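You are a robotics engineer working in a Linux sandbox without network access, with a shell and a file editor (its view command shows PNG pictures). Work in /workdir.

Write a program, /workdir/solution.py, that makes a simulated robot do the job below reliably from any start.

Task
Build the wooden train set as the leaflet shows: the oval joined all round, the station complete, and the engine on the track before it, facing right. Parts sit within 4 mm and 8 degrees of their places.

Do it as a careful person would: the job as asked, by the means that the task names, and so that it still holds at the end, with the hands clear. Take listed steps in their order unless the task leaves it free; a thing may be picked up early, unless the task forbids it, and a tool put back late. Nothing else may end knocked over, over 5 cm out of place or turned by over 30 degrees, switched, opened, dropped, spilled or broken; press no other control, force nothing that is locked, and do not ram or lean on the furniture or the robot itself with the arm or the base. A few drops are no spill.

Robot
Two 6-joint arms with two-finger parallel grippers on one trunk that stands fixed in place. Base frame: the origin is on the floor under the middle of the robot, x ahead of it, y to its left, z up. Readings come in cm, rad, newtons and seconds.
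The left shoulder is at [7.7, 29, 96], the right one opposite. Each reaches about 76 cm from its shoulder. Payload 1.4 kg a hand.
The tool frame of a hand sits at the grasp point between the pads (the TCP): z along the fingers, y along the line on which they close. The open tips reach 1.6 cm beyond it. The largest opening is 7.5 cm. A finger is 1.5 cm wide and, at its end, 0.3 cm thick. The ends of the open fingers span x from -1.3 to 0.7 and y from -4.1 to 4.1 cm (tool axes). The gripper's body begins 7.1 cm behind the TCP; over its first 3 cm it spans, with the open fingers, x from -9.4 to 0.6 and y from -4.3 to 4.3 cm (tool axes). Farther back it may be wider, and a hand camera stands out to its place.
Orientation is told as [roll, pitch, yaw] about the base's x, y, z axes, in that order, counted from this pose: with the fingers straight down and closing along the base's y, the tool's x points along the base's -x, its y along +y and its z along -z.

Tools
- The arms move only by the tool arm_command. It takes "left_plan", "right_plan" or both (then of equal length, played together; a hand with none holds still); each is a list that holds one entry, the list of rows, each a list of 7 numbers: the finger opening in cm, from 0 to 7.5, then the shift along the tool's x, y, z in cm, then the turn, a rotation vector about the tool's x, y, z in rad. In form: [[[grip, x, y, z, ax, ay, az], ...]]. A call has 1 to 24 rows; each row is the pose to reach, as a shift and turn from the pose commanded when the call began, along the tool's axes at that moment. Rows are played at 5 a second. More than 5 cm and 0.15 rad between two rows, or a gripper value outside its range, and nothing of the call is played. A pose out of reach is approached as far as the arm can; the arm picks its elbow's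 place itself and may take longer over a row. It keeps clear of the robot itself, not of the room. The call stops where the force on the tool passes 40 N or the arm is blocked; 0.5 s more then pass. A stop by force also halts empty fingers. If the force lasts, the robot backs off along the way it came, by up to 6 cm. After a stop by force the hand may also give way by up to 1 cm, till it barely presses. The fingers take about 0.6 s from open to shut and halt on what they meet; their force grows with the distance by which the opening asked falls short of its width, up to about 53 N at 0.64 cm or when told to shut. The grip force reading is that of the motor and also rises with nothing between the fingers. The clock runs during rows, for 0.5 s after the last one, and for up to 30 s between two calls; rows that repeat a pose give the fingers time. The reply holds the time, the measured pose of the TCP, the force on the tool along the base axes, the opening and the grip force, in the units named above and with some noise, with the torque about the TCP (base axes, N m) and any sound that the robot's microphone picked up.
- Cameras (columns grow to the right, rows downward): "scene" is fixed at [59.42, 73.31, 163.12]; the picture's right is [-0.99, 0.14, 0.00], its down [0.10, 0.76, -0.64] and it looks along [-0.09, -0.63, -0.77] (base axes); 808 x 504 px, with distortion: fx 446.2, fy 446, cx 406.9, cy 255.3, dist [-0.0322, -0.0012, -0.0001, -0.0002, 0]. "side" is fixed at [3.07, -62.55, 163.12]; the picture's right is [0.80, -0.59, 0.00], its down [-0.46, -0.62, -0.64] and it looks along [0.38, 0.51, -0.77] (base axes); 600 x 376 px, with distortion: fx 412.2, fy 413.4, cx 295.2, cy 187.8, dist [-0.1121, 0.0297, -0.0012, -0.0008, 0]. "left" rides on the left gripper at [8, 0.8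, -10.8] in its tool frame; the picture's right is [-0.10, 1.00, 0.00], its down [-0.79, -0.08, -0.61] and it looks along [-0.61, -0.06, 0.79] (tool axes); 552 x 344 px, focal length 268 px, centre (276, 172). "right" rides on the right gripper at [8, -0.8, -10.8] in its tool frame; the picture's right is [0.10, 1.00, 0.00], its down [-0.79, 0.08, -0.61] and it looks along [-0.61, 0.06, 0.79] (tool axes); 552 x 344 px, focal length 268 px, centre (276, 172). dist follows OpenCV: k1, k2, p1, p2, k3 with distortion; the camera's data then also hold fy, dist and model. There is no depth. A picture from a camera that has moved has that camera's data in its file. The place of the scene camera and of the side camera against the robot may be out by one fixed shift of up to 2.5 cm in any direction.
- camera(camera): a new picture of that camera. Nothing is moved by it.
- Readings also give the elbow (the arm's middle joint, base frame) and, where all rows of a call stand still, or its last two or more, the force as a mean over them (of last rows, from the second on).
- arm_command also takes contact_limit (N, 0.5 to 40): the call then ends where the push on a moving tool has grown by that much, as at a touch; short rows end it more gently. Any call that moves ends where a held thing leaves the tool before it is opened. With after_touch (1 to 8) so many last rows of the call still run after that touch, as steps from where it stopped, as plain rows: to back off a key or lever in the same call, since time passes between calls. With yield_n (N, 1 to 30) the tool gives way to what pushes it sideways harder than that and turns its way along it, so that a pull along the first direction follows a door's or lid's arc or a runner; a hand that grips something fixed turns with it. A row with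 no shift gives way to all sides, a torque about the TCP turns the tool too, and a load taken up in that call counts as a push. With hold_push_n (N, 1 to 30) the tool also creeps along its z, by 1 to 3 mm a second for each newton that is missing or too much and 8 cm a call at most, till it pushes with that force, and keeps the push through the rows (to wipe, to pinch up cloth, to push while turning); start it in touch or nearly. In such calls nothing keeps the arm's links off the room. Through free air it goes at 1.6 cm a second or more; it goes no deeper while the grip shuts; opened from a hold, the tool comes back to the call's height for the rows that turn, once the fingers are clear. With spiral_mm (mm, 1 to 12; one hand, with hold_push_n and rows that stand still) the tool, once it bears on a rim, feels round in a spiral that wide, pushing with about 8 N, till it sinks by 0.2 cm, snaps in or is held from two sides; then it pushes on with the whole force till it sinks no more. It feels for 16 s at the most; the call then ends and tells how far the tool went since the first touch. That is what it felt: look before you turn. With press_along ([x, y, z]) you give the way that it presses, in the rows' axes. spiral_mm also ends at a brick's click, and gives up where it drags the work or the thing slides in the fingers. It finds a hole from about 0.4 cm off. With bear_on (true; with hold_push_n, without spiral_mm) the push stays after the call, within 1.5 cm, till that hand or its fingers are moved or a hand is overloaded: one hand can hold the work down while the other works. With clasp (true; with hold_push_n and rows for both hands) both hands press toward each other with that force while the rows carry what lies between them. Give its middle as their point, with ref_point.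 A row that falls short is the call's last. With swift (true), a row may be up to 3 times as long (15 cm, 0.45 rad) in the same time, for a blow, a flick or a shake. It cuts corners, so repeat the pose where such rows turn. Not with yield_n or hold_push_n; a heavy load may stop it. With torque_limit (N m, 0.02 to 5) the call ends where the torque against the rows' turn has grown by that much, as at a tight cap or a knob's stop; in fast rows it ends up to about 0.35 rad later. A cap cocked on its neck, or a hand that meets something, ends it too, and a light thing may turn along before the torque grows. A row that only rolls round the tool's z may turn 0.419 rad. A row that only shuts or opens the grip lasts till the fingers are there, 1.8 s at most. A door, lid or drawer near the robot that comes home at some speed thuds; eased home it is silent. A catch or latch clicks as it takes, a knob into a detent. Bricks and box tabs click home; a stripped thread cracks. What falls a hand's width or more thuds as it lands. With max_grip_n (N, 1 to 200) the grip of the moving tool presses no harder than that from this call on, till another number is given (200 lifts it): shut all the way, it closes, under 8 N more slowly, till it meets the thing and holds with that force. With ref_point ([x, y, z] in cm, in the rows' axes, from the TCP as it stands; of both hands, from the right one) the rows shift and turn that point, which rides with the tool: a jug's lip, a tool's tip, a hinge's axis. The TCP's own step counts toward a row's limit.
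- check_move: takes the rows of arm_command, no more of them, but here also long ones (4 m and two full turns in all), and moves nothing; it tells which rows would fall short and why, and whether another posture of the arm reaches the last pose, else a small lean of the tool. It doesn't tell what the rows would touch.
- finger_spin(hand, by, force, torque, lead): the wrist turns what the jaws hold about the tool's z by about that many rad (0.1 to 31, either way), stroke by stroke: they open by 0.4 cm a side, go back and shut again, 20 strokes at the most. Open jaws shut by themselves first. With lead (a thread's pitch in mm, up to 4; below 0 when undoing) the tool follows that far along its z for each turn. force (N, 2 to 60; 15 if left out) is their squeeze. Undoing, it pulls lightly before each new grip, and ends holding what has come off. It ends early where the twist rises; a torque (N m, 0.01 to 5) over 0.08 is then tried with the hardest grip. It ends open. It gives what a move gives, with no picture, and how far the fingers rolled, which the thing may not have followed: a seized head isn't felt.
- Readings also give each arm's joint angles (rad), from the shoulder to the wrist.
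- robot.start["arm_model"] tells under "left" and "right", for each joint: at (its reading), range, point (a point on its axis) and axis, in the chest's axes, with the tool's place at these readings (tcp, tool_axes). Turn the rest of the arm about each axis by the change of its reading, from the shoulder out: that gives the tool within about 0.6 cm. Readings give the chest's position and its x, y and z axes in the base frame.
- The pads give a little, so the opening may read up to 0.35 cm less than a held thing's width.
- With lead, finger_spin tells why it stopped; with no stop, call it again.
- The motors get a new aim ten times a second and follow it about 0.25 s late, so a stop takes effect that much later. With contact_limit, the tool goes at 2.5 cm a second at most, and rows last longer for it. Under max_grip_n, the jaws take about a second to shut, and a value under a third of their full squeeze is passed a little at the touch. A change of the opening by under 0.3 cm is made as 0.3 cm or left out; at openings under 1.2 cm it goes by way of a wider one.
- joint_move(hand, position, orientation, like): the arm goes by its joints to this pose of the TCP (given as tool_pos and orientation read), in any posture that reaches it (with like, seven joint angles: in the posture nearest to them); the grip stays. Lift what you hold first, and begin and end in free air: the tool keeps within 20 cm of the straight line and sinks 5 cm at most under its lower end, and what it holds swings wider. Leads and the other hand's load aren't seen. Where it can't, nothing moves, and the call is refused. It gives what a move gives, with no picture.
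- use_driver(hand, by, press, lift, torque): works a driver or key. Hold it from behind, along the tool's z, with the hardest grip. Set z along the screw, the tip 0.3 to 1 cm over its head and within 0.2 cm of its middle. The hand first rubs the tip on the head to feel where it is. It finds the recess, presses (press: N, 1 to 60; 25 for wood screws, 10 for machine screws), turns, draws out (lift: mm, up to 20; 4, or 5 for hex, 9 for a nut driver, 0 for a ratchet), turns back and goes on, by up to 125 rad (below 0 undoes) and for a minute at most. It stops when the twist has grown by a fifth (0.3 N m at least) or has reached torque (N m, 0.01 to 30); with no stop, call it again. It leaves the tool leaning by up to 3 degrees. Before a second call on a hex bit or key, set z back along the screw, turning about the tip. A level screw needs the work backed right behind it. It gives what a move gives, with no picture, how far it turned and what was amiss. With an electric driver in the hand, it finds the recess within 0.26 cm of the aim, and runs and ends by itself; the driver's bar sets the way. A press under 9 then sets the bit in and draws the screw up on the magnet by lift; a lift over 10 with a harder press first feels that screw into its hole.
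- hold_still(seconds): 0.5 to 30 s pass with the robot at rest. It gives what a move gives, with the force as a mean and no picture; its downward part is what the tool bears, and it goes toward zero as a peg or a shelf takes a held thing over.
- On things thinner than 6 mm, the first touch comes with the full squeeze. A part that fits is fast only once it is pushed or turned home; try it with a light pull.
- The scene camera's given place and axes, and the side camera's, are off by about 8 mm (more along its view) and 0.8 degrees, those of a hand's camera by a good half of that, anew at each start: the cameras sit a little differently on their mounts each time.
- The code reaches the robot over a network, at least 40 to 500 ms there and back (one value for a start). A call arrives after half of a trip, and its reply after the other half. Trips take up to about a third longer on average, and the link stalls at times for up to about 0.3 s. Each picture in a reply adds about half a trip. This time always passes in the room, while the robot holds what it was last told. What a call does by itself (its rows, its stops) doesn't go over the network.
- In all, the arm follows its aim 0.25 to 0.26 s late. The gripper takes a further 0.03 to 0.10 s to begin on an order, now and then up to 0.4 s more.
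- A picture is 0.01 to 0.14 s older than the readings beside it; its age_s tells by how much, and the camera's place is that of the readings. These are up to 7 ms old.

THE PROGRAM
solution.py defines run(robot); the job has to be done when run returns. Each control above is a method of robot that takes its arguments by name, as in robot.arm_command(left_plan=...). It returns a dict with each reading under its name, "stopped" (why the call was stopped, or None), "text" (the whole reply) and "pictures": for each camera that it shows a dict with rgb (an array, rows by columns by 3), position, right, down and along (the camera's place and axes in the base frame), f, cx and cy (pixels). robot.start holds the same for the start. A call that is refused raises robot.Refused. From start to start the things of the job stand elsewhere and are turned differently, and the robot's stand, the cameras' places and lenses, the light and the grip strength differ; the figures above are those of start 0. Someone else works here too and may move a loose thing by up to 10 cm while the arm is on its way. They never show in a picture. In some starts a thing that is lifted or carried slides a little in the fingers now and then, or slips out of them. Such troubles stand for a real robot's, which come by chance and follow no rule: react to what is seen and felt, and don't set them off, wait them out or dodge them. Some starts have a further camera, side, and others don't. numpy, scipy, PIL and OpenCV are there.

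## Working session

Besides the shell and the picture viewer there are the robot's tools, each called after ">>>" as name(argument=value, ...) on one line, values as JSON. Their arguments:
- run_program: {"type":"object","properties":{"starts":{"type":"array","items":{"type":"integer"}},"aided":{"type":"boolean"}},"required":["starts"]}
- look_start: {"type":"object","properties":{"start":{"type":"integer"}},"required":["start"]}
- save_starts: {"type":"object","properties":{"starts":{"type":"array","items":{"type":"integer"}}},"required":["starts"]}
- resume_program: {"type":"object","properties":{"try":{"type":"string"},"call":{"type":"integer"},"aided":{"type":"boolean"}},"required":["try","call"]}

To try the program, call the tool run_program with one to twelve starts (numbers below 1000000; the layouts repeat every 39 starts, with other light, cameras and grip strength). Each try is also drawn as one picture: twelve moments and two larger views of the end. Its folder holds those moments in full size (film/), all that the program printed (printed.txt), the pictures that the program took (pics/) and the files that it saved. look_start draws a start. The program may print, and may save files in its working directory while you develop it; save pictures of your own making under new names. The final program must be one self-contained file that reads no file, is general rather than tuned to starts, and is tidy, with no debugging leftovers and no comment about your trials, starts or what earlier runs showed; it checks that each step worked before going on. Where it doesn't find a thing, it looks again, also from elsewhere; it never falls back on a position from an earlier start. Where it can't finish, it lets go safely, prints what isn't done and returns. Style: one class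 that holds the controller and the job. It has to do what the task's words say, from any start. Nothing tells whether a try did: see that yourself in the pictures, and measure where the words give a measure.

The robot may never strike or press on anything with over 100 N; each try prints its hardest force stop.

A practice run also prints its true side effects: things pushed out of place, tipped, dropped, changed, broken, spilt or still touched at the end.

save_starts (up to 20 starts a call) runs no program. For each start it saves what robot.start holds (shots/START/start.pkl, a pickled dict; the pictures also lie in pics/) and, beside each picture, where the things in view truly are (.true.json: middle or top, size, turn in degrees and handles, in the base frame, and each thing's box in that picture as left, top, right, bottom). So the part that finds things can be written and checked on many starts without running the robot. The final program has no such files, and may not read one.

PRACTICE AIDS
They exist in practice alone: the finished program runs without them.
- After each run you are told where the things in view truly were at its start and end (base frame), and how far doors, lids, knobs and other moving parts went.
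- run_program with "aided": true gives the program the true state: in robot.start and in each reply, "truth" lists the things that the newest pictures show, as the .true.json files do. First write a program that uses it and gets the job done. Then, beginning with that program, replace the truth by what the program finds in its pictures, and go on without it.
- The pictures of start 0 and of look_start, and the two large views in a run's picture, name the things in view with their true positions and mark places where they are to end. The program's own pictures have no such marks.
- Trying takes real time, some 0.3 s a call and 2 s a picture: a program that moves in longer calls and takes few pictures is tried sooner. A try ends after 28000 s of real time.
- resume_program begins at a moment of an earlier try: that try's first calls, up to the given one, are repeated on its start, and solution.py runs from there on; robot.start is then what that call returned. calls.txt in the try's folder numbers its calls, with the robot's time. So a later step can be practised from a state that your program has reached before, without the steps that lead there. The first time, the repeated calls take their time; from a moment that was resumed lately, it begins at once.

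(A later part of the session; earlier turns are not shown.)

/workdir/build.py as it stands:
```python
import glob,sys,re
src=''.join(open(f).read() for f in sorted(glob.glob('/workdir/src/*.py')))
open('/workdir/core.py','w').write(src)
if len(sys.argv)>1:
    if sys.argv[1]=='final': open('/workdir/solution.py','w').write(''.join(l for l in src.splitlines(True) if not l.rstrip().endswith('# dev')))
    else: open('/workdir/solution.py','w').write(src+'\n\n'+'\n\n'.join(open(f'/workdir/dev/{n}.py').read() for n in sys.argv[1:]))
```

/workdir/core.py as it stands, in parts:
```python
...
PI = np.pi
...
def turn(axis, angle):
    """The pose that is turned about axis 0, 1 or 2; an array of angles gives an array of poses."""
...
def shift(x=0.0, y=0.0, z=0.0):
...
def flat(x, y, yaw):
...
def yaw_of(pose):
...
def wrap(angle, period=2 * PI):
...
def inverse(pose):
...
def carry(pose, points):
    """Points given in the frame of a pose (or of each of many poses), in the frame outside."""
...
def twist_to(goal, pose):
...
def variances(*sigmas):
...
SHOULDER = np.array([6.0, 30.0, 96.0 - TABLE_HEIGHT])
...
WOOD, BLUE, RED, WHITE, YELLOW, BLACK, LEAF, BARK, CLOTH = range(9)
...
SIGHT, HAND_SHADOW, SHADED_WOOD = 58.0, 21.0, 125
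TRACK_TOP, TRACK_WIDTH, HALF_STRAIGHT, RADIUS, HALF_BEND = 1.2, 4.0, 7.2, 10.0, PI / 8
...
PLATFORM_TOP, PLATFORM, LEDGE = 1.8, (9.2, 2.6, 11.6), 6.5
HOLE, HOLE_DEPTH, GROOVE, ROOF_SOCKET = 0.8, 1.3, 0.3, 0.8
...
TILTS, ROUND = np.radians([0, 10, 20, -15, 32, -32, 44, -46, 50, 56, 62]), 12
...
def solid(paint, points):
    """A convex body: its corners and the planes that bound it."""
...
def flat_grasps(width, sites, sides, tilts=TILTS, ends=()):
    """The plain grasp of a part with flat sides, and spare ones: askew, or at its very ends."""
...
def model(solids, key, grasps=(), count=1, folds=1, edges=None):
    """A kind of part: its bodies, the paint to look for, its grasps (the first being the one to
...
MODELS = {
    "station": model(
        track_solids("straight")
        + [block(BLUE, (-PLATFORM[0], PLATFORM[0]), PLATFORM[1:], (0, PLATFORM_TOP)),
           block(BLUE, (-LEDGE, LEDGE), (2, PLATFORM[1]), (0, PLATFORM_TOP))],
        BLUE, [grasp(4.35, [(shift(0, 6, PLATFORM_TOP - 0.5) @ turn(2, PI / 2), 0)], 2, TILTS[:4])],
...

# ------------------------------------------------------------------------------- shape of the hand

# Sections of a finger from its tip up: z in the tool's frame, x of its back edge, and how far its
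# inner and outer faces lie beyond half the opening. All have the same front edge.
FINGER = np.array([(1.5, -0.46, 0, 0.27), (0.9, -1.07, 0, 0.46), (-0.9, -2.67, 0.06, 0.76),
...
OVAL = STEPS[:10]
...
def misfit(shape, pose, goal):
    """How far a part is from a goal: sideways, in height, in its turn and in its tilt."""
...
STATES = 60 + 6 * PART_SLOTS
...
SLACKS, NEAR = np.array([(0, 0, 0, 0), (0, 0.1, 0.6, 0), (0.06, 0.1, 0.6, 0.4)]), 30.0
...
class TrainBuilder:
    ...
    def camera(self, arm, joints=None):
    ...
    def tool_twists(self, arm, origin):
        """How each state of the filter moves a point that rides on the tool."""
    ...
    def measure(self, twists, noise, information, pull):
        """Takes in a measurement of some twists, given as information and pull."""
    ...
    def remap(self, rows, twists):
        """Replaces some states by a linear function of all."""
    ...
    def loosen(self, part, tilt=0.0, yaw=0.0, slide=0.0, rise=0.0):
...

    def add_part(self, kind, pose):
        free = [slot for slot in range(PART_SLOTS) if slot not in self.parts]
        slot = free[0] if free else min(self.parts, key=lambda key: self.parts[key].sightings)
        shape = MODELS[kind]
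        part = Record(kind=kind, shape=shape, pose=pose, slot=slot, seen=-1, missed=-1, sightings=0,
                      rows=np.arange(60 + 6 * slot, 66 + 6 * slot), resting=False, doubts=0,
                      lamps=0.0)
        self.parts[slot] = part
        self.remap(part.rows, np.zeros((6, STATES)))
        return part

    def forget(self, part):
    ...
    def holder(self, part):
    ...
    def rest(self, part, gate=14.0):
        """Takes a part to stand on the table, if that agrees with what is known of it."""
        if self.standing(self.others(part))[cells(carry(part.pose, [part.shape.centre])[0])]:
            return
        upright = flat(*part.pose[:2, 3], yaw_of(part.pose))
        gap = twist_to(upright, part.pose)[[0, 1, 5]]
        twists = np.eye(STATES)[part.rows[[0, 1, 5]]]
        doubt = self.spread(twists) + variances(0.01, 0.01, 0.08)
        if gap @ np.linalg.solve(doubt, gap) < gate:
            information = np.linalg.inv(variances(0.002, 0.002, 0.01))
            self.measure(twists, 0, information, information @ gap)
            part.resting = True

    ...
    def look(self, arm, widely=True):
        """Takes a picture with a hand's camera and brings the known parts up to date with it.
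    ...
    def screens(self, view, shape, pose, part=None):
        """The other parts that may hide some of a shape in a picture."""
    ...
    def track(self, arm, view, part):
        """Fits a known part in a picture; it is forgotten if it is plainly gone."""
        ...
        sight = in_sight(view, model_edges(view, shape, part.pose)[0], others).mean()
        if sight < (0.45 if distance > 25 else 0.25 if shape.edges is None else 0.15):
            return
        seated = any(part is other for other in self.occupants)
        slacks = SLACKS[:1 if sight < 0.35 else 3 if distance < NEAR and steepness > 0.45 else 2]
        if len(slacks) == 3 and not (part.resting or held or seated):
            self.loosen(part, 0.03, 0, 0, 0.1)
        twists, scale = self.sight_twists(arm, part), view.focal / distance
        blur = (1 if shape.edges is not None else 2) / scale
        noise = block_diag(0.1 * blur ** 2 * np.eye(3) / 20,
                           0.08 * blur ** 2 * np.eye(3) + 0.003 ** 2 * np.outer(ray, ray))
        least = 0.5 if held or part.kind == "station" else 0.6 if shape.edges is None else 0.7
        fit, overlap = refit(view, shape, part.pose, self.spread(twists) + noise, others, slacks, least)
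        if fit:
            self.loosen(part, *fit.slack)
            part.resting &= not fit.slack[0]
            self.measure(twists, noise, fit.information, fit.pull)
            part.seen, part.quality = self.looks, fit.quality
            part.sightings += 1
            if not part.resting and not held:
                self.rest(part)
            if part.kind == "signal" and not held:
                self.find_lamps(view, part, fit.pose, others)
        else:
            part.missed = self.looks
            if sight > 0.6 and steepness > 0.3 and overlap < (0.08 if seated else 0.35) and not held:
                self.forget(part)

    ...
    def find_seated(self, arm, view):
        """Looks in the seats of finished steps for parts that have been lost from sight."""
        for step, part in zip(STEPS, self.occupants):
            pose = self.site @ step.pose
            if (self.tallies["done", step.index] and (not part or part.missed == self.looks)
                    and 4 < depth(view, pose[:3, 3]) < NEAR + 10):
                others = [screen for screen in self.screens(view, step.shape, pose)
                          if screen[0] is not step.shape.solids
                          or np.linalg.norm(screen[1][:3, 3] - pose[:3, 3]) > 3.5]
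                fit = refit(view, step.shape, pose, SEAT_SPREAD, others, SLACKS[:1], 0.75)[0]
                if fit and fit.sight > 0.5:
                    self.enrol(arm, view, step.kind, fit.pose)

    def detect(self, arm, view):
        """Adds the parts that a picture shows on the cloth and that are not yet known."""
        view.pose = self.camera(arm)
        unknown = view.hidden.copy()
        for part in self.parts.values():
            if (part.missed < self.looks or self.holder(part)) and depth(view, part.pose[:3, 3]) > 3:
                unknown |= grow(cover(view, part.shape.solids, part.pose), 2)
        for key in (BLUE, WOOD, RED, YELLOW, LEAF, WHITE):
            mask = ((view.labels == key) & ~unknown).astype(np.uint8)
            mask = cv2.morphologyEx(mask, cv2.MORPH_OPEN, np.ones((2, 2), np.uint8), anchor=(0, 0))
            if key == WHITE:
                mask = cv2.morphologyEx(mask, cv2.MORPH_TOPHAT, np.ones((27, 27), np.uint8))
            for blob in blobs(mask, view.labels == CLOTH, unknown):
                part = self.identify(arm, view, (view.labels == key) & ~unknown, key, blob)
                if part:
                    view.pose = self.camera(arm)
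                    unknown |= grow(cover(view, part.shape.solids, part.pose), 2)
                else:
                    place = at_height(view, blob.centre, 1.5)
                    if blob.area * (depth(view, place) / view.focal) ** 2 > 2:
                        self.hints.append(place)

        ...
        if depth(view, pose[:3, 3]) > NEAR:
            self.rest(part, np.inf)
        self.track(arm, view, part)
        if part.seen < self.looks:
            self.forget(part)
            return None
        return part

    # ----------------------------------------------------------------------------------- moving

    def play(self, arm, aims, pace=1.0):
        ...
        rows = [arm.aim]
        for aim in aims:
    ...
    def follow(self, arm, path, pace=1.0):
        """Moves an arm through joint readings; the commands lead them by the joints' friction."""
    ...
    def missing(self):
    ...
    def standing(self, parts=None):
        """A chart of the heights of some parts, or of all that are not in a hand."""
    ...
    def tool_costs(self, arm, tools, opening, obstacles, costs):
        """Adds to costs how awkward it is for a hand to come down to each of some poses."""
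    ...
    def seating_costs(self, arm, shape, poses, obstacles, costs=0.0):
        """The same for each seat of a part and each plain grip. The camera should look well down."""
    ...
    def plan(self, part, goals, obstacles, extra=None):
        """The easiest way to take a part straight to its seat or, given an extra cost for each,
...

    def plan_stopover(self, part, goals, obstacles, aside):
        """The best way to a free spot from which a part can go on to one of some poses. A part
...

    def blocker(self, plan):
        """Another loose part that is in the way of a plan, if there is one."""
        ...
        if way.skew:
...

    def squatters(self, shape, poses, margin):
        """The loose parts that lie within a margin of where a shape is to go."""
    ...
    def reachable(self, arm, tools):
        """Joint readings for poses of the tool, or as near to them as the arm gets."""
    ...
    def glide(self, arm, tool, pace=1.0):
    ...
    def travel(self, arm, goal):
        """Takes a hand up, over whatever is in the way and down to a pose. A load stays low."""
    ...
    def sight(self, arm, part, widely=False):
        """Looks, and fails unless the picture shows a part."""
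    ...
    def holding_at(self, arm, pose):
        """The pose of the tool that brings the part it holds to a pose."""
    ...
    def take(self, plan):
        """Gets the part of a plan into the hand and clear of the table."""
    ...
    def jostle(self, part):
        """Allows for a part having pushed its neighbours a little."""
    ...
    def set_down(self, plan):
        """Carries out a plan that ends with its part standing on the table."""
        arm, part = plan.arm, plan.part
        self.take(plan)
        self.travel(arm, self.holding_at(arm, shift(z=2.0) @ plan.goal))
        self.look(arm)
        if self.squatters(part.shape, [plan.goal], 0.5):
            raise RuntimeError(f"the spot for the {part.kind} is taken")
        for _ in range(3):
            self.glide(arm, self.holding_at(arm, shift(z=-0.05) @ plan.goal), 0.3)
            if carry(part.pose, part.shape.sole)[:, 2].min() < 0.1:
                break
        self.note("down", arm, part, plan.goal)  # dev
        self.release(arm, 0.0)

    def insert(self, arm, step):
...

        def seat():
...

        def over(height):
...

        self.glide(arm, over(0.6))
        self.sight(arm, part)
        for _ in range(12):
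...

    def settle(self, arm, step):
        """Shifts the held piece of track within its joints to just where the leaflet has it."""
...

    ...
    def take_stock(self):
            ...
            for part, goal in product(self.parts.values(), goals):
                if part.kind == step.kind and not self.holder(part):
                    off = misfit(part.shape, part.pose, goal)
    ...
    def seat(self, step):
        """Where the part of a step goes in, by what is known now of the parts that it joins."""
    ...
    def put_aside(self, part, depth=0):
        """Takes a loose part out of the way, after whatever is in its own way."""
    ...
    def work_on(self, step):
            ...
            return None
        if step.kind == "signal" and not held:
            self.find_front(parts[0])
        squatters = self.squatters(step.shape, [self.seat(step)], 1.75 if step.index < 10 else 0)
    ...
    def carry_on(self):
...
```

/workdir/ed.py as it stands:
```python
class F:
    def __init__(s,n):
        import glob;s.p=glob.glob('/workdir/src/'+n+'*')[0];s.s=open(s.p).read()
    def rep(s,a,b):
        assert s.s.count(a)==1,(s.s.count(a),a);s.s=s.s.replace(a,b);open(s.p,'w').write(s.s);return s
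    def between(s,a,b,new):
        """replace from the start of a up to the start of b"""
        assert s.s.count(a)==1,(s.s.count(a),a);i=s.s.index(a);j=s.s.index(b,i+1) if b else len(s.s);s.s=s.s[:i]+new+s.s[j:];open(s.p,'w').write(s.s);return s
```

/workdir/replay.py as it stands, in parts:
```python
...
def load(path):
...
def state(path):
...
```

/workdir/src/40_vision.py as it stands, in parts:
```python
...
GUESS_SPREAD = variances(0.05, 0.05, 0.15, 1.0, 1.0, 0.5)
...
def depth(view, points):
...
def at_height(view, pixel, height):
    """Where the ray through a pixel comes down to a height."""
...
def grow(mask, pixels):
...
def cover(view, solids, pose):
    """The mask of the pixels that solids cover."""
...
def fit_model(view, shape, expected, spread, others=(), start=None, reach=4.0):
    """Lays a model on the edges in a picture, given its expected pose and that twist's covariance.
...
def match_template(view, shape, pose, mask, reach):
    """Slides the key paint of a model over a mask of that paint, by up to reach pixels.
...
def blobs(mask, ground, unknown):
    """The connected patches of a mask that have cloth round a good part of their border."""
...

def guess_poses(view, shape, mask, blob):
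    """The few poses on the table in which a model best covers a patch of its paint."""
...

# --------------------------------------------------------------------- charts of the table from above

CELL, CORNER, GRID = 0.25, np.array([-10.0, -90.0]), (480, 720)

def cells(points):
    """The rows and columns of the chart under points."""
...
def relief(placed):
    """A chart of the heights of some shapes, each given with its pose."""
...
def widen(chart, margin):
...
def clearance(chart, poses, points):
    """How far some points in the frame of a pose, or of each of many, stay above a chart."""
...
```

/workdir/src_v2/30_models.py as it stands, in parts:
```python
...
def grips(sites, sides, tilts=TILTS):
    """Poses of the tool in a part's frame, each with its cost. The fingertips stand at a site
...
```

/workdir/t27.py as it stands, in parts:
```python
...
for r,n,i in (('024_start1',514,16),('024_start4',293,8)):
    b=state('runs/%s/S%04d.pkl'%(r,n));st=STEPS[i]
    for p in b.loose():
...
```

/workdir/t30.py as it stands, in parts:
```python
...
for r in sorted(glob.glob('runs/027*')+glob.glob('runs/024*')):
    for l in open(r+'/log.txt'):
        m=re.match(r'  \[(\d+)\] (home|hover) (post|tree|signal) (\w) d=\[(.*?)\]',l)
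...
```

View /workdir/v/a.png

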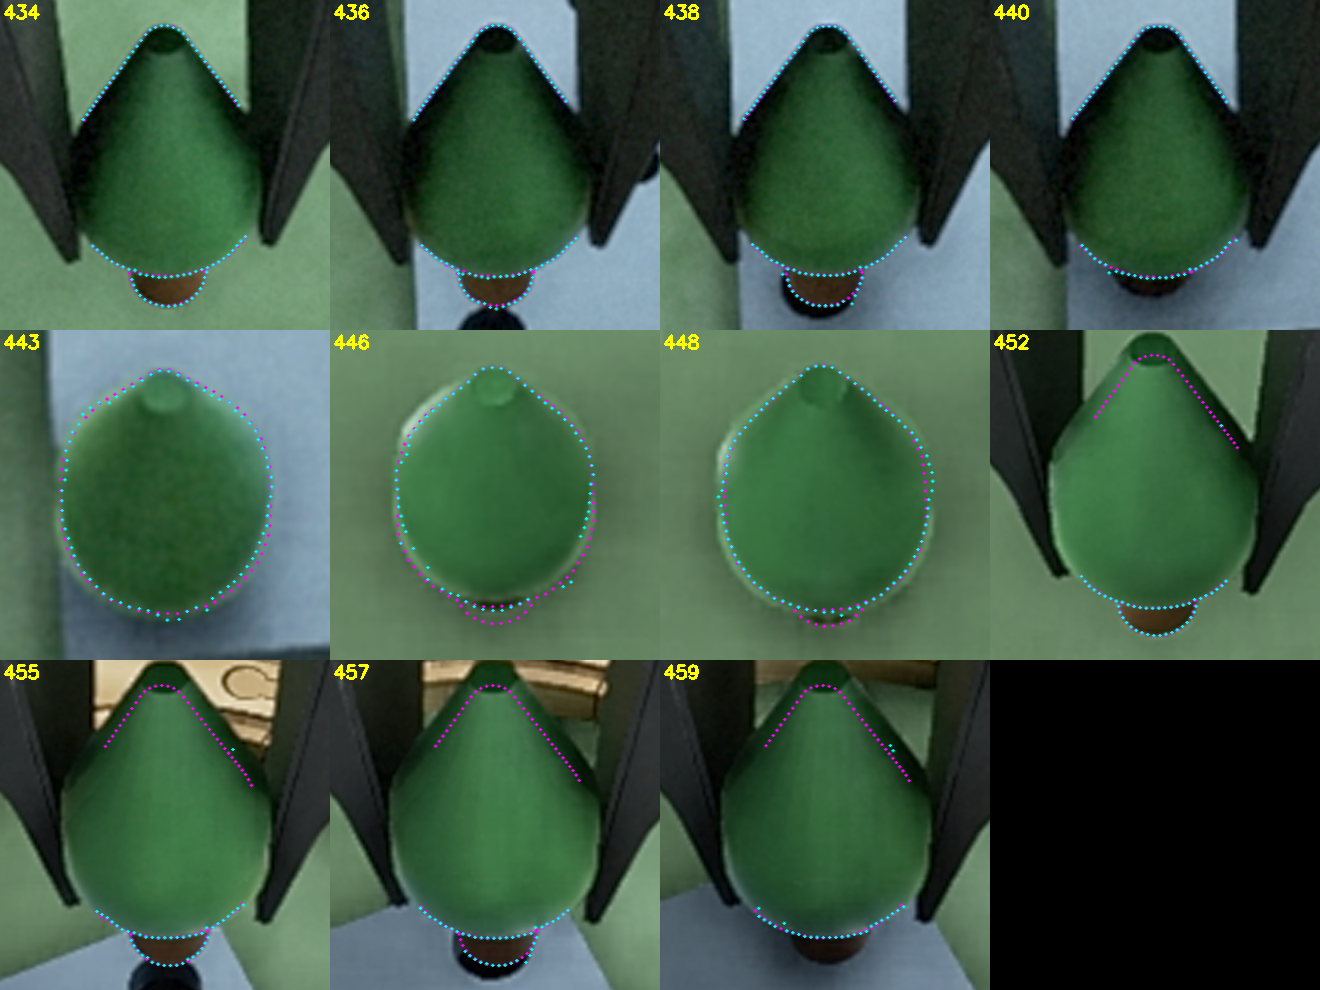

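```bash
cd /workdir && python3 - <<'E'
from ed import F
F('50').rep('''        blur = (1 if shape.edges is not None else 2) / scale
        noise = block_diag(0.1 * blur ** 2 * np.eye(3) / 20,
                           0.08 * blur ** 2 * np.eye(3) + 0.003 ** 2 * np.outer(ray, ray))
''','''        blur, stretch = (2 / scale, 0.02) if shape.edges is None else (1 / scale, 0.003)
        noise = block_diag(0.005 * blur ** 2 * np.eye(3),
                           0.08 * blur ** 2 * np.eye(3) + stretch ** 2 * np.outer(ray, ray))
''')
f=F('60')
f.between('''        self.glide(arm, over(0.6))
''','''    def settle(''','''        def sinks(heights, mark):
            self.follow(arm, self.reachable(arm, np.array([over(height) for height in heights])), 0.2)
            self.jostle(part)
            self.sight(arm, part)
            self.note("peck", arm, part, seat())  # dev
            return misfit(part.shape, part.pose, seat()).height < mark

        self.glide(arm, over(0.6))
        self.sight(arm, part)
        self.note("hover", arm, part, seat())  # dev
        for _ in range(12):
            if (sinks((0.35, 0.2, -0.1, -0.4, -0.65), max(step.entry - 0.3, step.entry / 2))
                    and (step.track or sinks((-0.9, -step.entry - 0.05), 0.15 + step.entry / 4))):
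                return
            if step.entry == HOLE_DEPTH and misfit(part.shape, part.pose, seat()).side < 0.3:
                self.feel_rim(part)
            lead = np.clip(lead + 0.4 * (seat() - part.pose)[:2, 3], -0.25, 0.25)
        raise RuntimeError(f"the {part.kind} does not go into its seat")

    def feel_rim(self, part):
        """Takes in that a dowel stands on the rim of its hole, which tells how deep it is in the
        picture."""
        station, ray = self.occupants[0], part.pose[:3, 3] - self.camera(self.holder(part))[:3, 3]
        if station:
            self.covariance[np.ix_(part.rows[3:], part.rows[3:])] += 0.01 ** 2 * np.outer(ray, ray)
            twists = np.eye(STATES)[part.rows[5:]] - np.eye(STATES)[station.rows[5:]]
            gap = PLATFORM_TOP - 0.05 - (inverse(station.pose) @ part.pose)[2, 3:]
            information = np.linalg.inv(variances(0.08))
            self.measure(twists, 0, information, information @ gap)

''')
E
python3 build.py; cat > t31.py <<'E'
from replay import *
import sys
# replay looks only, ignoring commands
def rep(run,n0,n1,kind):
    r=glob.glob('runs/'+run+'*')[0];b=state(r+'/S%04d.pkl'%n0);L=load(r)
    class F:
        Refused=Stop;i=n0
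        def __getattr__(s,name):
            def call(**kw):
                s.i+=1
                if s.i>n1: raise Stop
                k,_,rep=L[s.i];assert k==name,(k,name,s.i);return rep
            return call
    b.robot=F();b.say=b.save=lambda *a:None
    def note(tag,arm,part,goal):
        g=twist_to(part.pose,goal);print(b.robot.i,tag,(g[3:]*10).round(1),np.degrees(g[:3]).round(1),round(part.quality,2))
    b.note=note
    try: b.carry_on()
    except (Stop,AssertionError) as e: print('stop',e)
rep('027_start40',437,452,'signal');rep('027_start43',443,459,'tree')
E
python3 t31.py
```

```text
443 grip [-0.   0.6  1.1] [ 0.1 -0.2 -0.6] 0.77
446 lifted [0.3 0.4 2.9] [-0.6 -0.3 -0.3] 0.92
450 hover [-0.7 -2.7 22.5] [0.4 0.4 0.5] 0.95
452 peck [-0.4 -2.4 12.7] [0.5 0.3 0.4] 0.94
stop 
Trying again: the right arm was stopped: NoneTraceback (most recent call last):
  File "/workdir/core.py", line 1878, in carry_on
    if troubles > 5 or self.advance():
                       ~~~~~~~~~~~~^^
  File "/workdir/core.py", line 1838, in advance
    self.work_on(step)
    ~~~~~~~~~~~~^^^^^^
  File "/workdir/core.py", line 1760, in work_on
    self.take(plan)
    ~~~~~~~~~^^^^^^
  File "/workdir/core.py", line 1554, in take
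    self.pick(plan)
    ~~~~~~~~~^^^^^^
  File "/workdir/core.py", line 1527, in pick
    self.glide(arm, goal)
    ~~~~~~~~~~^^^^^^^^^^^
  File "/workdir/core.py", line 1457, in glide
    self.follow(arm, self.straight_path(arm, self.tool(arm), tool), pace)
    ~~~~~~~~~~~^^^^^^^^^^^^^^^^^^^^^^^^^^^^^^^^^^^^^^^^^^^^^^^^^^^^^^^^^^
  File "/workdir/core.py", line 1218, in follow
    self.play(arm, aims + aims[-1:] * (3 if aims[-1][2] < BENT_ELBOW else 0), pace)
    ~~~~~~~~~^^^^^^^^^^^^^^^^^^^^^^^^^^^^^^^^^^^^^^^^^^^^^^^^^^^^^^^^^^^^^^^^^^^^^^
  File "/workdir/core.py", line 1212, in play
    raise RuntimeError(f"the {arm.name} arm was stopped: {reply['stopped']}")
RuntimeError: the right arm was stopped: None

During handling of the above exception, another exception occurred:

Traceback (most recent call last):
  File "/workdir/t31.py", line 20, in <module>
    rep('027_start40',437,452,'signal');rep('027_start43',443,459,'tree')
                                        ~~~^^^^^^^^^^^^^^^^^^^^^^^^^^^^^^
  File "/workdir/t31.py", line 18, in rep
    try: b.carry_on()
         ~~~~~~~~~~^^
  File "/workdir/core.py", line 1884, in carry_on
    self.recover()
    ~~~~~~~~~~~~^^
  File "/workdir/core.py", line 1855, in recover
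    self.glide(arm, shift(z=2.0 if arm.held else max(2, 10 - tips)) @ self.tool(arm))
    ~~~~~~~~~~^^^^^^^^^^^^^^^^^^^^^^^^^^^^^^^^^^^^^^^^^^^^^^^^^^^^^^^^^^^^^^^^^^^^^^^
  File "/workdir/core.py", line 1457, in glide
    self.follow(arm, self.straight_path(arm, self.tool(arm), tool), pace)
    ~~~~~~~~~~~^^^^^^^^^^^^^^^^^^^^^^^^^^^^^^^^^^^^^^^^^^^^^^^^^^^^^^^^^^
  File "/workdir/core.py", line 1218, in follow
    self.play(arm, aims + aims[-1:] * (3 if aims[-1][2] < BENT_ELBOW else 0), pace)
    ~~~~~~~~~^^^^^^^^^^^^^^^^^^^^^^^^^^^^^^^^^^^^^^^^^^^^^^^^^^^^^^^^^^^^^^^^^^^^^^
  File "/workdir/core.py", line 1212, in play
    raise RuntimeError(f"the {arm.name} arm was stopped: {reply['stopped']}")
RuntimeError: the right arm was stopped: None
```

```bash
cd /workdir && grep -c "" runs/0{1,2}*/log.txt | tr '\n' ' ' | sed 's#runs/##g; s#/log.txt##g'; echo; grep -H "lost\|left the tool" runs/*/log.txt | cut -c1-140; cat t27.py; ls runs/027_start61 | grep -v '^[KLS]0'
```

```text
022_start0:87 022_start1:140 022_start2:223 022_start3:48 022_start4:57 022_start9:146 024_start0:158 024_start1:167 024_start2:144 024_start3:179 024_start4:117 024_start9:170 027_start40:359 027_start43:301 027_start44:116 027_start61:180 027_start65:171 027_start75:179 
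runs/024_start0/log.txt:Trying again: the left arm was stopped: stopped in row 6 (left hand): the held thing left the tool; the commanded po
runs/024_start0/log.txt:[348 t=420] lost engine [42.23 32.2   0.  ]
runs/024_start4/log.txt:Trying again: the right arm was stopped: stopped in row 1 (right hand): the held thing left the tool; the commanded 
runs/024_start4/log.txt:[138 t=167] lost curve [ 48.67 -11.27   0.  ]
runs/027_start61/log.txt:Trying again: the left arm was stopped: stopped in row 5 (left hand): the held thing left the tool; the commanded p
runs/027_start61/log.txt:[558 t=701] lost roof [67.72 22.77  0.  ]
runs/027_start65/log.txt:Trying again: the left arm was stopped: stopped in row 7 (left hand): the held thing left the tool; the commanded p
runs/027_start65/log.txt:[257 t=329] lost curve [40.63 12.91  0.  ]
# pick costs for the true start poses, alone on the table
from replay import *
b=state('runs/024_start4/S0293.pkl');b.parts={}
for a in b.arms: a.errors[:]=ERROR_MEAN;a.snags=[]
for s in range(39):
    out=[]
    for t in truth(s):
        k,P=tpose(t);p=Record(shape=MODELS[k],pose=P)
        T=np.array([min(b.pick_costs(a,p,w,[(np.zeros(GRID),np.inf)]).min() for a in b.arms) for w in p.shape.grasps])
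        if T[0]>3.5: out.append('%s (%.0f,%.0f) %s'%(k,*P[:2,3],T.round(1)))
    if out: print(s,*out)
import time
for r,n,i in (('024_start1',514,16),('024_start4',293,8)):
    b=state('runs/%s/S%04d.pkl'%(r,n));st=STEPS[i]
    for p in b.loose():
        if p.kind==st.kind:
            t=time.time();pl=b.choose_plan(st,[p]);print(p.pose[:3,3],pl.cost,pl.direct,pl.way.skew,pl.goal[:2,3],time.time()-t)
calls.pkl
calls.txt
film
film.png
log.txt
pics
printed.txt
solution.pygrep: runs/01*/log.txt: No such file or directory
```

```bash
cd /workdir && python3 - <<'E'
from ed import F
f=F('30')
f.rep('''

# ------------------------------------------------------------------------------- shape of the hand
''','''

def toppled(kind, upright, width, places):
    """The model of a part that lies on its side, given the pose of its upright model then."""
    solids = [solid(body.paint, carry(upright, body.points)) for body in MODELS[kind].solids]
    sites = [(shift(x, 0, z), 0) for x, z in places]
    shape = model(solids, MODELS[kind].key, flat_grasps(width, sites, 2, TILTS[:9]))
    shape.upright = upright
    return shape


TOPPLED = {
    "signal": toppled("signal", shift(z=0.75) @ turn(1, PI / 2), 1.5, ((2.6, 0.2), (5.0, 0.2))),
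    "post": toppled("post", shift(z=0.75) @ turn(1, PI / 2), 1.5, ((2.6, 0.2), (4.4, 0.2))),
    "tree": toppled("tree", shift(z=1.75) @ turn(1, PI / 2 + 0.064), 3.15, ((2.9, 0.6),)),
}


# ------------------------------------------------------------------------------- shape of the hand
''')
f=F('40')
f.between('def guess_poses(','''

# --------------------------------------------------------------------- charts''','''def guess_poses(view, shape, mask, blob, ground):
    """The few level poses at a height in which a model best covers a patch of its paint."""
    place = at_height(view, blob.centre, ground + shape.centre[2])
    size = np.ptp(shape.points, axis=0).max() * view.focal / depth(view, place)
    if (np.linalg.norm(place - view.pose[:3, 3]) > SIGHT or not 0.3 * size < blob.size < 2.5 * size
            or blob.area < 0.04 * size ** 2):
        return []
    yaws = np.arange(0, 2 * PI / shape.folds if shape.folds < ROUND else 0.1, PI / 12)
    poses = shift(*place) @ turn(2, yaws) @ shift(*-shape.centre)
    guesses = [match_template(view, shape, pose, mask, int(0.4 * size) + 4) for pose in poses]
    overlaps = np.array([overlap for overlap, _ in guesses])
    peaks = overlaps >= np.maximum(np.roll(overlaps, 1), np.roll(overlaps, -1)).clip(0.45)
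    return [guesses[index][1] for index in np.argsort(-overlaps) if peaks[index]][:3]
''')
f=F('50')
f.between('''    def detect(self''','''    # ----------------------------------------------------------------------------------- moving''','''    def explained(self, view, key):
        """The pixels in which no new part of a paint is to be sought. One that has gone astray
        during the work may lie on the track or the platform."""
        astray = self.site is not None and key in [MODELS[kind].key for kind in self.missing()]
        mask = view.hidden.copy()
        for part in self.parts.values():
            if (part.missed < self.looks or self.holder(part)) and depth(view, part.pose[:3, 3]) > 3:
                solids = [body for body in part.shape.solids
                          if not astray or body.paint == key or body.paint not in (WOOD, BLUE)]
                mask |= grow(cover(view, solids, part.pose), 2)
        return mask

    def detect(self, arm, view):
        """Adds the parts that a picture shows and that are not yet known."""
        view.pose = self.camera(arm)
        for key in (BLUE, WOOD, RED, YELLOW, LEAF, WHITE):
            known = self.explained(view, key)
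            mask = ((view.labels == key) & ~known).astype(np.uint8)
            mask = cv2.morphologyEx(mask, cv2.MORPH_OPEN, np.ones((2, 2), np.uint8), anchor=(0, 0))
            if key == WHITE:
                mask = cv2.morphologyEx(mask, cv2.MORPH_TOPHAT, np.ones((27, 27), np.uint8))
            ground = (view.labels == CLOTH) | known ^ self.explained(view, None)
            for blob in blobs(mask, ground, known):
                place = at_height(view, blob.centre, 1.5)
                if self.identify(arm, view, (view.labels == key) & ~known, key, blob):
                    view.pose = self.camera(arm)
                    known = self.explained(view, key)
                elif blob.area * (depth(view, place) / view.focal) ** 2 > 2:
                    self.hints.append(place)

    def identify(self, arm, view, mask, key, blob):
        """Tries each kind of part of a paint, turned all ways, on a patch of that paint."""
        shapes, grounds = list(MODELS.items()), [0.0]
        if self.site is not None:
            shapes += [(kind, TOPPLED[kind]) for kind in self.missing() if kind in TOPPLED]
            chart = widen(self.standing(), 1.0)
            grounds += [top for top in (TRACK_TOP, PLATFORM_TOP)
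                        if abs(chart[cells(at_height(view, blob.centre, top + 1))] - top) < 0.3]
        best = Record(merit=0.0)
        for (kind, shape), ground in product(shapes, grounds):
            for pose in guess_poses(view, shape, mask, blob, ground) if shape.key == key else ():
                fit, others = Record(pose=pose), self.screens(view, shape, pose)
                for reach in (8, 5, 3):
                    fit = fit and fit_model(view, shape, pose, GUESS_SPREAD, others, fit.pose, reach)
                if fit and fit.quality > 0.7 and (
                        fit.sight > 0.55 and fit.matches > 25 or kind == "station" and fit.matches > 120):
                    overlap = match_template(view, shape, fit.pose, mask, 0)[0]
                    merit = fit.quality + overlap + 0.3 * fit.sight - 0.01 * fit.surprise
                    if overlap > 0.5 and merit > best.merit:
                        best = Record(merit=merit, pose=fit.pose, kind=kind, shape=shape)
        return self.enrol(arm, view, best.kind, best.shape, best.pose) if best.merit else None

    def enrol(self, arm, view, kind, shape, pose):
        """Takes in a part that a picture shows, in place of older notions of what is there."""
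        for other in list(self.parts.values()):
            gap = np.linalg.norm(carry(other.pose, [other.shape.centre]) - carry(pose, [shape.centre]))
            kinds, same = (kind, other.kind), other.shape.key == shape.key
            if np.linalg.norm(other.pose[:3, 3] - pose[:3, 3]) < 3.5 or same and gap < 3.5:
                if (kinds == ("straight", "station") or same and self.holder(other)
                        or kind == other.kind and other.seen == self.looks and gap < 1.2):
                    return None
                if kinds == ("station", "straight") or same and other.seen < self.looks:
                    self.forget(other)
        part, (x, y) = self.add_part(kind, shape, pose), pose[:2, 3]
        if shape.folds == ROUND:
            part.pose = pose @ turn(2, np.arctan2(y - np.sign(y) * SHOULDER[1], x - SHOULDER[0])
                                    - yaw_of(pose))
        elif shape is MODELS["signal"]:
            part.pose = pose @ turn(2, wrap(yaw_of(pose), PI / 2) - PI / 2 - yaw_of(pose))
        self.remap(part.rows, self.tool_twists(arm, pose[:3, 3]))
        self.loosen(part, 0.05, 0.1, 0.5, 0.5)
        if depth(view, pose[:3, 3]) > NEAR:
            self.rest(part, np.inf)
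        self.track(arm, view, part)
        if part.seen < self.looks:
            self.forget(part)
            return None
        return part

''')
f.rep('def add_part(self, kind, pose):','def add_part(self, kind, shape, pose):').rep('''        shape = MODELS[kind]
        part = Record(''','''        part = Record(''')
f.rep('self.enrol(arm, view, step.kind, fit.pose)','self.enrol(arm, view, step.kind, step.shape, fit.pose)')
f.rep('if part.kind == "signal" and not held:','if shape is MODELS["signal"] and not held:')
f.rep('''        if self.standing(self.others(part))[cells(carry(part.pose, [part.shape.centre])[0])]:
            return
''','''        if clearance(self.standing(self.others(part)), shift(z=-part.pose[2, 3]) @ part.pose,
                     (part.shape.sole + part.shape.centre * [1, 1, 0]) / 2) < -0.9:
            return
''')
f=F('60')
f.between('    def plan_stopover(','    def blocker(','''    def stopovers(self, part, shape, goals, obstacles, aside):
        """Free spots for a part in some shape, and the costs of going on from them to one of some
        poses. A part that is put aside stays clear of the oval."""
        plain = shape.grasps[0]
        x, y, yaw = self.random.uniform((20, -55, -PI), (66, 55, PI), (4000, 3)).T
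        near = carry(part.pose, [part.shape.centre])[0, :2, None]
        x[:48], y[:48] = near
        x[48:200], y[48:200] = near + self.random.normal(0, 6, (2, 152))
        spots = flat(x, y, yaw) @ shift(*-shape.centre[:2])
        taken = np.max([widen(self.standing(self.others(part)), 2.25), widen(self.walls, 6),
                        grow(~self.top, 10)], axis=0)
        oval = widen(relief((step.shape, self.site @ step.pose) for step in OVAL), 3.5)
        spots = spots[clearance(taken, spots, shape.sole) >= 0][:400]
        inside = clearance(oval, spots, shape.sole) < 0
        onward = np.full(len(spots), 12.0)
        for arm in self.arms:
            costs = self.seating_costs(arm, shape, goals, obstacles, plain.costs).min(0)
            easy = np.argsort(costs)[:24]
            costs = self.tool_costs(arm, spots[:, None] @ plain.grips[easy], plain.opening,
                                    obstacles, costs[easy])
            onward = np.minimum(onward, costs.min(1))
        ways = np.linalg.norm(spots[:, :3, 3] - part.pose[:3, 3], axis=1)
        return spots, onward + np.where(inside, np.inf if aside else 0.3, 0) + 0.02 * ways

    def plan_stopover(self, part, goals, obstacles, aside):
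        """The best way to a free spot. A toppled part is stood up there or, failing that, laid so
        that it can be."""
        spots, extra = self.stopovers(part, MODELS[part.kind], goals, obstacles, aside)
        if part.shape is not MODELS[part.kind]:
            spots = spots @ inverse(part.shape.upright)
            lying, more = self.stopovers(part, part.shape, spots[-100:], obstacles, aside)
            spots, extra = np.vstack([spots, lying]), np.r_[extra, more + 2]
        return self.plan(part, spots, obstacles, extra)

''')
f.rep('''        arm, part = plan.arm, plan.part
        self.take(plan)
        self.travel(arm, self.holding_at(arm, shift(z=2.0) @ plan.goal))
        self.look(arm)
        if self.squatters(part.shape, [plan.goal], 0.5):
            raise RuntimeError(f"the spot for the {part.kind} is taken")
        for _ in range(3):
            self.glide(arm, self.holding_at(arm, shift(z=-0.05) @ plan.goal), 0.3)
            if carry(part.pose, part.shape.sole)[:, 2].min() < 0.1:
                break
        self.note("down", arm, part, plan.goal)  # dev
''','''        arm, part, goal = plan.arm, plan.part, plan.goal
        self.take(plan)
        if goal[2, 2] < 0.5:
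            goal, part.pose = goal @ part.shape.upright, part.pose @ part.shape.upright
            part.shape = MODELS[part.kind]
        self.travel(arm, self.holding_at(arm, shift(z=2.0) @ goal))
        self.look(arm)
        if self.squatters(part.shape, [goal], 0.5):
            raise RuntimeError(f"the spot for the {part.kind} is taken")
        for _ in range(3):
            self.glide(arm, self.holding_at(arm, shift(z=-0.05) @ goal), 0.3)
            if carry(part.pose, part.shape.sole)[:, 2].min() < 0.1:
                break
        self.note("down", arm, part, goal)  # dev
''')
f.rep('if part.kind == step.kind and not self.holder(part):','if part.shape is step.shape and not self.holder(part):')
f.rep('''        if step.kind == "signal" and not held:
''','''        for part in parts:
            if part.shape is not step.shape:
                return self.put_aside(part)
        if step.kind == "signal" and not held:
''')
E
grep -n "p.shape=MODELS\|'shape':None" *.py dev/*.py | grep -v '^core\|^solution' | cut -c1-120
```

```text
an6.py:5:    for p in b.parts.values(): p.shape=MODELS[p.kind]
replay.py:25:    for p in b.parts.values(): p.shape=MODELS[p.kind]
replay.py:51:    for p in b.parts.values(): p.shape=MODELS[p.kind]
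dev/log.py:9:        d=dict(arms=[Record(**{**a.__dict__,'view':None,'held':a.held and a.held.slot}) for a in s.arms],pa
dev/log.py:25:        for p in s.parts.values(): p.shape=MODELS[p.kind];p.__dict__.setdefault('doubts',0);p.__dict__.set
```

```bash
cd /workdir && python3 - <<'E'
from ed import F
F('50').rep('''        if clearance(self.standing(self.others(part)), shift(z=-part.pose[2, 3]) @ part.pose,
                     (part.shape.sole + part.shape.centre * [1, 1, 0]) / 2) < -0.9:
            return
        upright = flat(*part.pose[:2, 3], yaw_of(part.pose))
''','''        upright = flat(*part.pose[:2, 3], yaw_of(part.pose))
        track = self.standing([other for other in self.others(part) if other.shape.edges is not None])
        if clearance(track, upright, (part.shape.sole + part.shape.centre * [1, 1, 0]) / 2) < 0:
            return
''')
import re
for fn in ('replay.py','dev/log.py'):
    s=open(fn).read().replace("p.shape=MODELS[p.kind]","p.shape=(TOPPLED if p.shape is True or hasattr(p.shape,'upright') else MODELS)[p.kind]").replace("'shape':None","'shape':hasattr(p.shape,'upright')")
    open(fn,'w').write(s)
E
grep -H "station" runs/02[247]*/log.txt | grep -v "END\|search" | sed 's#runs/##; s#/log.txt##' | cut -c1-150; python3 cl.py 027_start75 50 66
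```

```text
022_start0:[42 t=69] step 0 station [39.47  6.35] 0.48 True
022_start0:  [50] grip station l d=[-0.2  0.2 -0.6] rot=[0.  0.1 0.1] q=0.99 w=5.88
022_start0:  [53] lifted station l d=[-0.5  0.1 -0.6] rot=[-0.1  0.2  0.1] q=0.99 w=4.28
022_start0:  [56] down station l d=[-1.4  0.7  0. ] rot=[0.2 0.2 0. ] q=0.99 w=4.28
022_start1:[28 t=44] step 0 station [37.4  8. ] 0.39 True
022_start1:  [36] grip station l d=[ 1.2 -0.6 -0.4] rot=[-0.2 -0.1  0.2] q=1.00 w=5.85
022_start1:  [39] lifted station l d=[ 0.5  0.2 -0.5] rot=[-0.1 -0.2 -0.1] q=0.98 w=4.31
022_start1:  [42] down station l d=[-1.2  0.4  0.5] rot=[ 0.3  0.1 -0. ] q=0.99 w=4.31
022_start2:[61 t=107] step 0 station [35.84  8.67] 0.41 True
022_start2:  [68] grip station l d=[ 0.2 -0.1  0.3] rot=[-0.1 -0.1 -0.1] q=0.98 w=5.92
022_start2:  [71] lifted station l d=[0.5 0.1 0.1] rot=[-0.2 -0.2 -0.3] q=0.98 w=4.3
022_start2:  [74] down station l d=[ 0.  -0.2  0.2] rot=[-0.  -0.1 -0.1] q=0.99 w=4.3
022_start3:[32 t=50] step 0 station [40.88 -4.31] 0.43 True
022_start3:  [39] grip station r d=[-0.7 -0.9 -0.4] rot=[-0.1 -0.1 -0.1] q=1.00 w=5.95
022_start3:  [42] lifted station r d=[-0.1  0.8 -0.1] rot=[ 0.3 -0.   0.1] q=0.99 w=4.31
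022_start3:  [45] down station r d=[-1.4 -0.7  0. ] rot=[-0.3  0.3  0. ] q=0.99 w=4.31
022_start4:[44 t=62] step 0 station [38.88 22.54] 0.32 True
022_start4:  [51] grip station l d=[ 0.2 -0.7 -0.7] rot=[-0.1 -0.1 -0.1] q=0.99 w=5.91
022_start4:  [54] lifted station l d=[ 0.4 -0.7 -0.5] rot=[-0.3 -0.1 -0.1] q=0.99 w=4.31
022_start4:  [57] down station l d=[-0.2  1.6 -0. ] rot=[0.3 0.3 0. ] q=0.99 w=4.31
022_start9:[28 t=50] step 0 station [30.05 12.73] 0.31 True
022_start9:  [36] grip station l d=[ 0.5  0.7 -5.5] rot=[ 0.2 -0.1 -0.1] q=0.99 w=5.97
022_start9:Trying again: the fingers did not close on the station as they should
022_start9:[40 t=67] step 0 station [30.05 12.7 ] 0.31 True
022_start9:  [46] grip station l d=[ 0.4  0.6 -1.4] rot=[ 0.1 -0.2 -0. ] q=0.98 w=5.93
022_start9:  [49] lifted station l d=[ 0.3  0.1 -0.9] rot=[ 0.1 -0.4  0.1] q=0.98 w=4.29
022_start9:  [52] down station l d=[-0.6  1.6  0.7] rot=[ 0.2  0.1 -0.1] q=0.98 w=4.29
024_start0:[32 t=50] step 0 station [39.5   6.32] 0.49 True
024_start0:  [38] grip station l d=[ 0.6  1.3 -0.4] rot=[ 0.2 -0.2  0. ] q=1.00 w=5.77
024_start0:  [41] lifted station l d=[ 0.5  0.3 -0.1] rot=[ 0.  -0.2 -0.1] q=0.99 w=4.31
024_start0:  [44] down station l d=[-0.6  2.1 -0.2] rot=[ 0.1 -0.   0.1] q=0.99 w=4.31
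024_start1:[30 t=47] step 0 station [37.47  8.01] 0.4 True
024_start1:  [37] grip station l d=[ 1.   0.8 -0.2] rot=[ 0.1 -0.1  0.2] q=1.00 w=5.76
024_start1:  [40] lifted station l d=[ 0.4  0.2 -0.3] rot=[-0.1 -0.2 -0. ] q=1.00 w=4.31
024_start1:  [43] down station l d=[-1.7 -0.5  0.1] rot=[0.2 0.3 0. ] q=1.00 w=4.31
024_start2:[47 t=85] step 0 station [35.87  8.7 ] 0.44 True
024_start2:  [55] grip station l d=[-0.6  0.7 -0.4] rot=[ 0.3  0.1 -0.1] q=0.98 w=5.71
024_start2:  [58] lifted station l d=[ 0.4  0.2 -0.2] rot=[ 0.1 -0.2 -0.1] q=0.98 w=4.3
024_start2:  [61] down station l d=[-0.7  0.6 -0.1] rot=[0.3 0.1 0. ] q=1.00 w=4.3
024_start3:[78 t=116] step 0 station [40.83 -4.39] 0.43 True
024_start3:  [86] grip station r d=[ 0.9 -0.3 -0.1] rot=[ 0.2 -0.2 -0.3] q=1.00 w=5.78
024_start3:  [89] lifted station r d=[-0.2  0.9 -0.2] rot=[0.1 0.1 0.2] q=0.99 w=4.31
024_start3:  [92] down station r d=[-2.4 -1.6 -0.4] rot=[-0.3  0.4  0.1] q=0.99 w=4.31
024_start4:[50 t=76] step 0 station [38.92 22.52] 0.41 True
024_start4:Trying again: the station is not where it was expected
024_start4:[60 t=90] step 0 station [36.1 27.9] 0.39 True
024_start4:  [66] grip station l d=[ 0.9 -0.3 -0.4] rot=[-0.  -0.1 -0.1] q=1.00 w=5.71
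024_start4:  [69] lifted station l d=[ 0.4 -0.6 -0.3] rot=[-0.1 -0.1 -0.1] q=1.00 w=4.31
024_start4:  [72] down station l d=[-1.8  2.   0. ] rot=[0.3 0.4 0. ] q=1.00 w=4.31
024_start9:[37 t=76] step 0 station [30.11 12.83] 0.43 True
024_start9:  [44] grip station l d=[ 0.9  0.  -0.1] rot=[-0.  -0.2 -0.1] q=0.99 w=5.74
024_start9:  [47] lifted station l d=[ 0.2  0.  -0.7] rot=[ 0.  -0.3 -0. ] q=0.99 w=4.29
024_start9:  [50] down station l d=[-1.9  1.7  0.3] rot=[ 0.1  0.1 -0.1] q=0.98 w=4.29
027_start40:[30 t=45] step 0 station [37.42  7.93] 0.4 True 0.0
027_start40:  [40] grip station l d=[ 0.7  0.6 -4.6] rot=[0.1 0.  0. ] q=0.99 w=5.76
027_start40:Trying again: the fingers did not close on the station as they should
027_start40:[44 t=61] step 0 station [37.44  7.94] 1.35 True 0.0
027_start40:  [51] grip station l d=[ 0.2 -0.1 -0.1] rot=[ 0.2  0.1 -0.1] q=1.00 w=5.72
027_start40:  [54] lifted station l d=[-0.8  0.3  0.1] rot=[0.2 0.2 0. ] q=1.00 w=4.28
027_start40:  [57] down station l d=[-4.3  2.2  0.9] rot=[0.3 0.9 0. ] q=0.99 w=4.28
027_start43:[50 t=82] step 0 station [39.03 22.37] 0.41 True 0.0
027_start43:  [58] grip station l d=[ 0.1  0.6 -0.7] rot=[ 0.1 -0.   0. ] q=0.93 w=5.7
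027_start43:  [61] lifted station l d=[ 0.3 -0.3 -0.5] rot=[-0.  -0.1 -0. ] q=0.92 w=4.32
027_start43:  [64] down station l d=[-2.   1.2 -0.3] rot=[0.  0.4 0.2] q=0.99 w=4.32
027_start44:[71 t=131] step 0 station [22.99  2.72] 0.57 True 0.0
027_start44:  [78] grip station r d=[ 0.5 -0.9 -0.7] rot=[-0.1 -0.   0. ] q=1.00 w=5.76
027_start44:  [81] lifted station r d=[ 0.6  0.1 -0.4] rot=[ 0.1 -0.2 -0. ] q=0.98 w=4.32
027_start44:  [84] down station r d=[-0.4  0.1  0.4] rot=[-0.2  0.3  0.1] q=1.00 w=4.32
027_start61:[48 t=71] step 0 station [45.15  1.75] 1.05 True 0.0
027_start61:  [56] grip station l d=[ 1.1  0.1 -1. ] rot=[ 0.2 -0.   0. ] q=1.00 w=5.78
027_start61:  [59] lifted station l d=[-0.  -0.1 -0.4] rot=[ 0.1 -0.1  0. ] q=1.00 w=4.3
027_start61:  [62] down station l d=[-1.8 -0.1  0.9] rot=[ 0.2  0.2 -0.1] q=1.00 w=4.3
027_start65:[45 t=70] step 0 station [48.71 -5.71] 1.4 True 0.0
027_start65:  [52] grip station r d=[-0.1 -0.4 -0.8] rot=[-0.2  0.1 -0.1] q=1.00 w=5.77
027_start65:  [55] lifted station r d=[ 0.   0.  -0.4] rot=[-0.1  0.1  0.1] q=1.00 w=4.29
027_start65:  [58] down station r d=[-3.8 -2.7  0.3] rot=[-0.4  0.9 -0.2] q=0.98 w=4.29
027_start75:[28 t=48] step 0 station [31.35  6.55] 0.41 True 0.0
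027_start75:  [34] grip station l d=[ 0.9 -0.4 -0.3] rot=[-0.1 -0.3  0.1] q=1.00 w=5.72
027_start75:[39 t=62] step 0 station [31.37  6.51] 1.15 True 0.0
027_start75:  [48] grip station r d=[-1.1 -0.2 -0.4] rot=[-0.1 -0.2  0.2] q=1.00 w=5.74
027_start75:  [51] lifted station r d=[-1.4 -0.8  0.2] rot=[-0.3 -0.2  0.2] q=1.00 w=4.28
027_start75:  [54] down station r d=[ 1.3 -2.5  1. ] rot=[-0.2  0.6 -0.6] q=0.97 w=4.28
50 arm_c r 2 [ 0.   -0.9  -0.1  -3.08 -0.01 -0.    0.01] pos [36.3, 9.32, 79.38] F [1.3, 0.2, -3.6] q [0.9  1.05 0.97 0.97 1.67 0.57]  
51 cam right
52 arm_c r 5 [ 0.    5.92 -1.09  0.46  0.06  0.01  0.3 ] pos [31.62, 6.64, 78.76] F [-3.7, -5.9, -1.3] q [0.94 0.83 1.41 0.78 1.71 0.92]  
53 cam right
54 arm_c r 2 [ 0.    0.73  0.12  2.13  0.    0.   -0.  ] pos [31.55, 6.83, 77.36] F [2.0, 1.0, 2.7] q [0.94 0.85 1.43 0.73 1.71 0.92]  
55 arm_c r 2 [ 5.38 -0.    0.    0.   -0.   -0.   -0.  ] pos [31.5, 6.79, 77.33] F [0.1, -1.0, 1.0] q [0.94 0.85 1.43 0.73 1.71 0.92]  
56 arm_c r 2 [ 5.38 -1.07 -0.2  -2.75 -0.01  0.01  0.01] pos [31.77, 6.75, 79.32] F [0.5, 2.3, -1.6] q [0.93 0.82 1.4  0.79 1.71 0.92]  
57 cam right
58 arm_c r 16 [  5.4   -2.9  -18.47  -4.23  -0.11   0.14  -1.54] pos [34.15, -11.67, 84.2] F [0.4, 0.6, 1.1] q [ 0.68  0.44  1.85  0.83  1.58 -0.86]  
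59 cam right
60 arm_c r 3 [ 5.4  -0.04  0.36  6.68 -0.    0.   -0.01] pos [33.92, -11.56, 77.53] F [-0.7, -0.5, 1.4] q [ 0.69  0.59  1.93  0.61  1.58 -0.86]  
61 cam right
62 arm_c r 1 [ 5.4  -0.21 -0.05  0.23  0.01 -0.01 -0.01] pos [34.0, -11.5, 77.26] F [2.7, 1.6, -0.5] q [ 0.69  0.59  1.94  0.59  1.58 -0.86]  
63 arm_c r 1 [ 5.4  -0.05 -0.08 -0.16  0.   -0.    0.  ] pos [33.93, -11.57, 77.12] F [-0.5, -1.2, -0.3] q [ 0.69  0.59  1.94  0.58  1.58 -0.86]  
64 arm_c r 1 [ 5.4   0.02  0.01 -0.02 -0.    0.    0.  ] pos [33.96, -11.61, 77.12] F [1.1, 0.9, -0.3] q [ 0.69  0.59  1.94  0.58  1.58 -0.87]  
65 arm_c r 1 [ 5.4   0.18  0.23  1.74 -0.01  0.01  0.  ] pos [33.89, -11.6, 75.77] F [-1.6, -2.2, 1.6] q [ 0.69  0.63  1.95  0.54  1.58 -0.86]  
66 arm_c r 1 [ 5.4  -0.18 -0.24 -0.44  0.01 -0.01 -0.01] pos [33.89, -11.58, 75.82] F [1.0, 0.8, -0.3] q [ 0.69  0.63  1.95  0.55  1.58 -0.86]  
```

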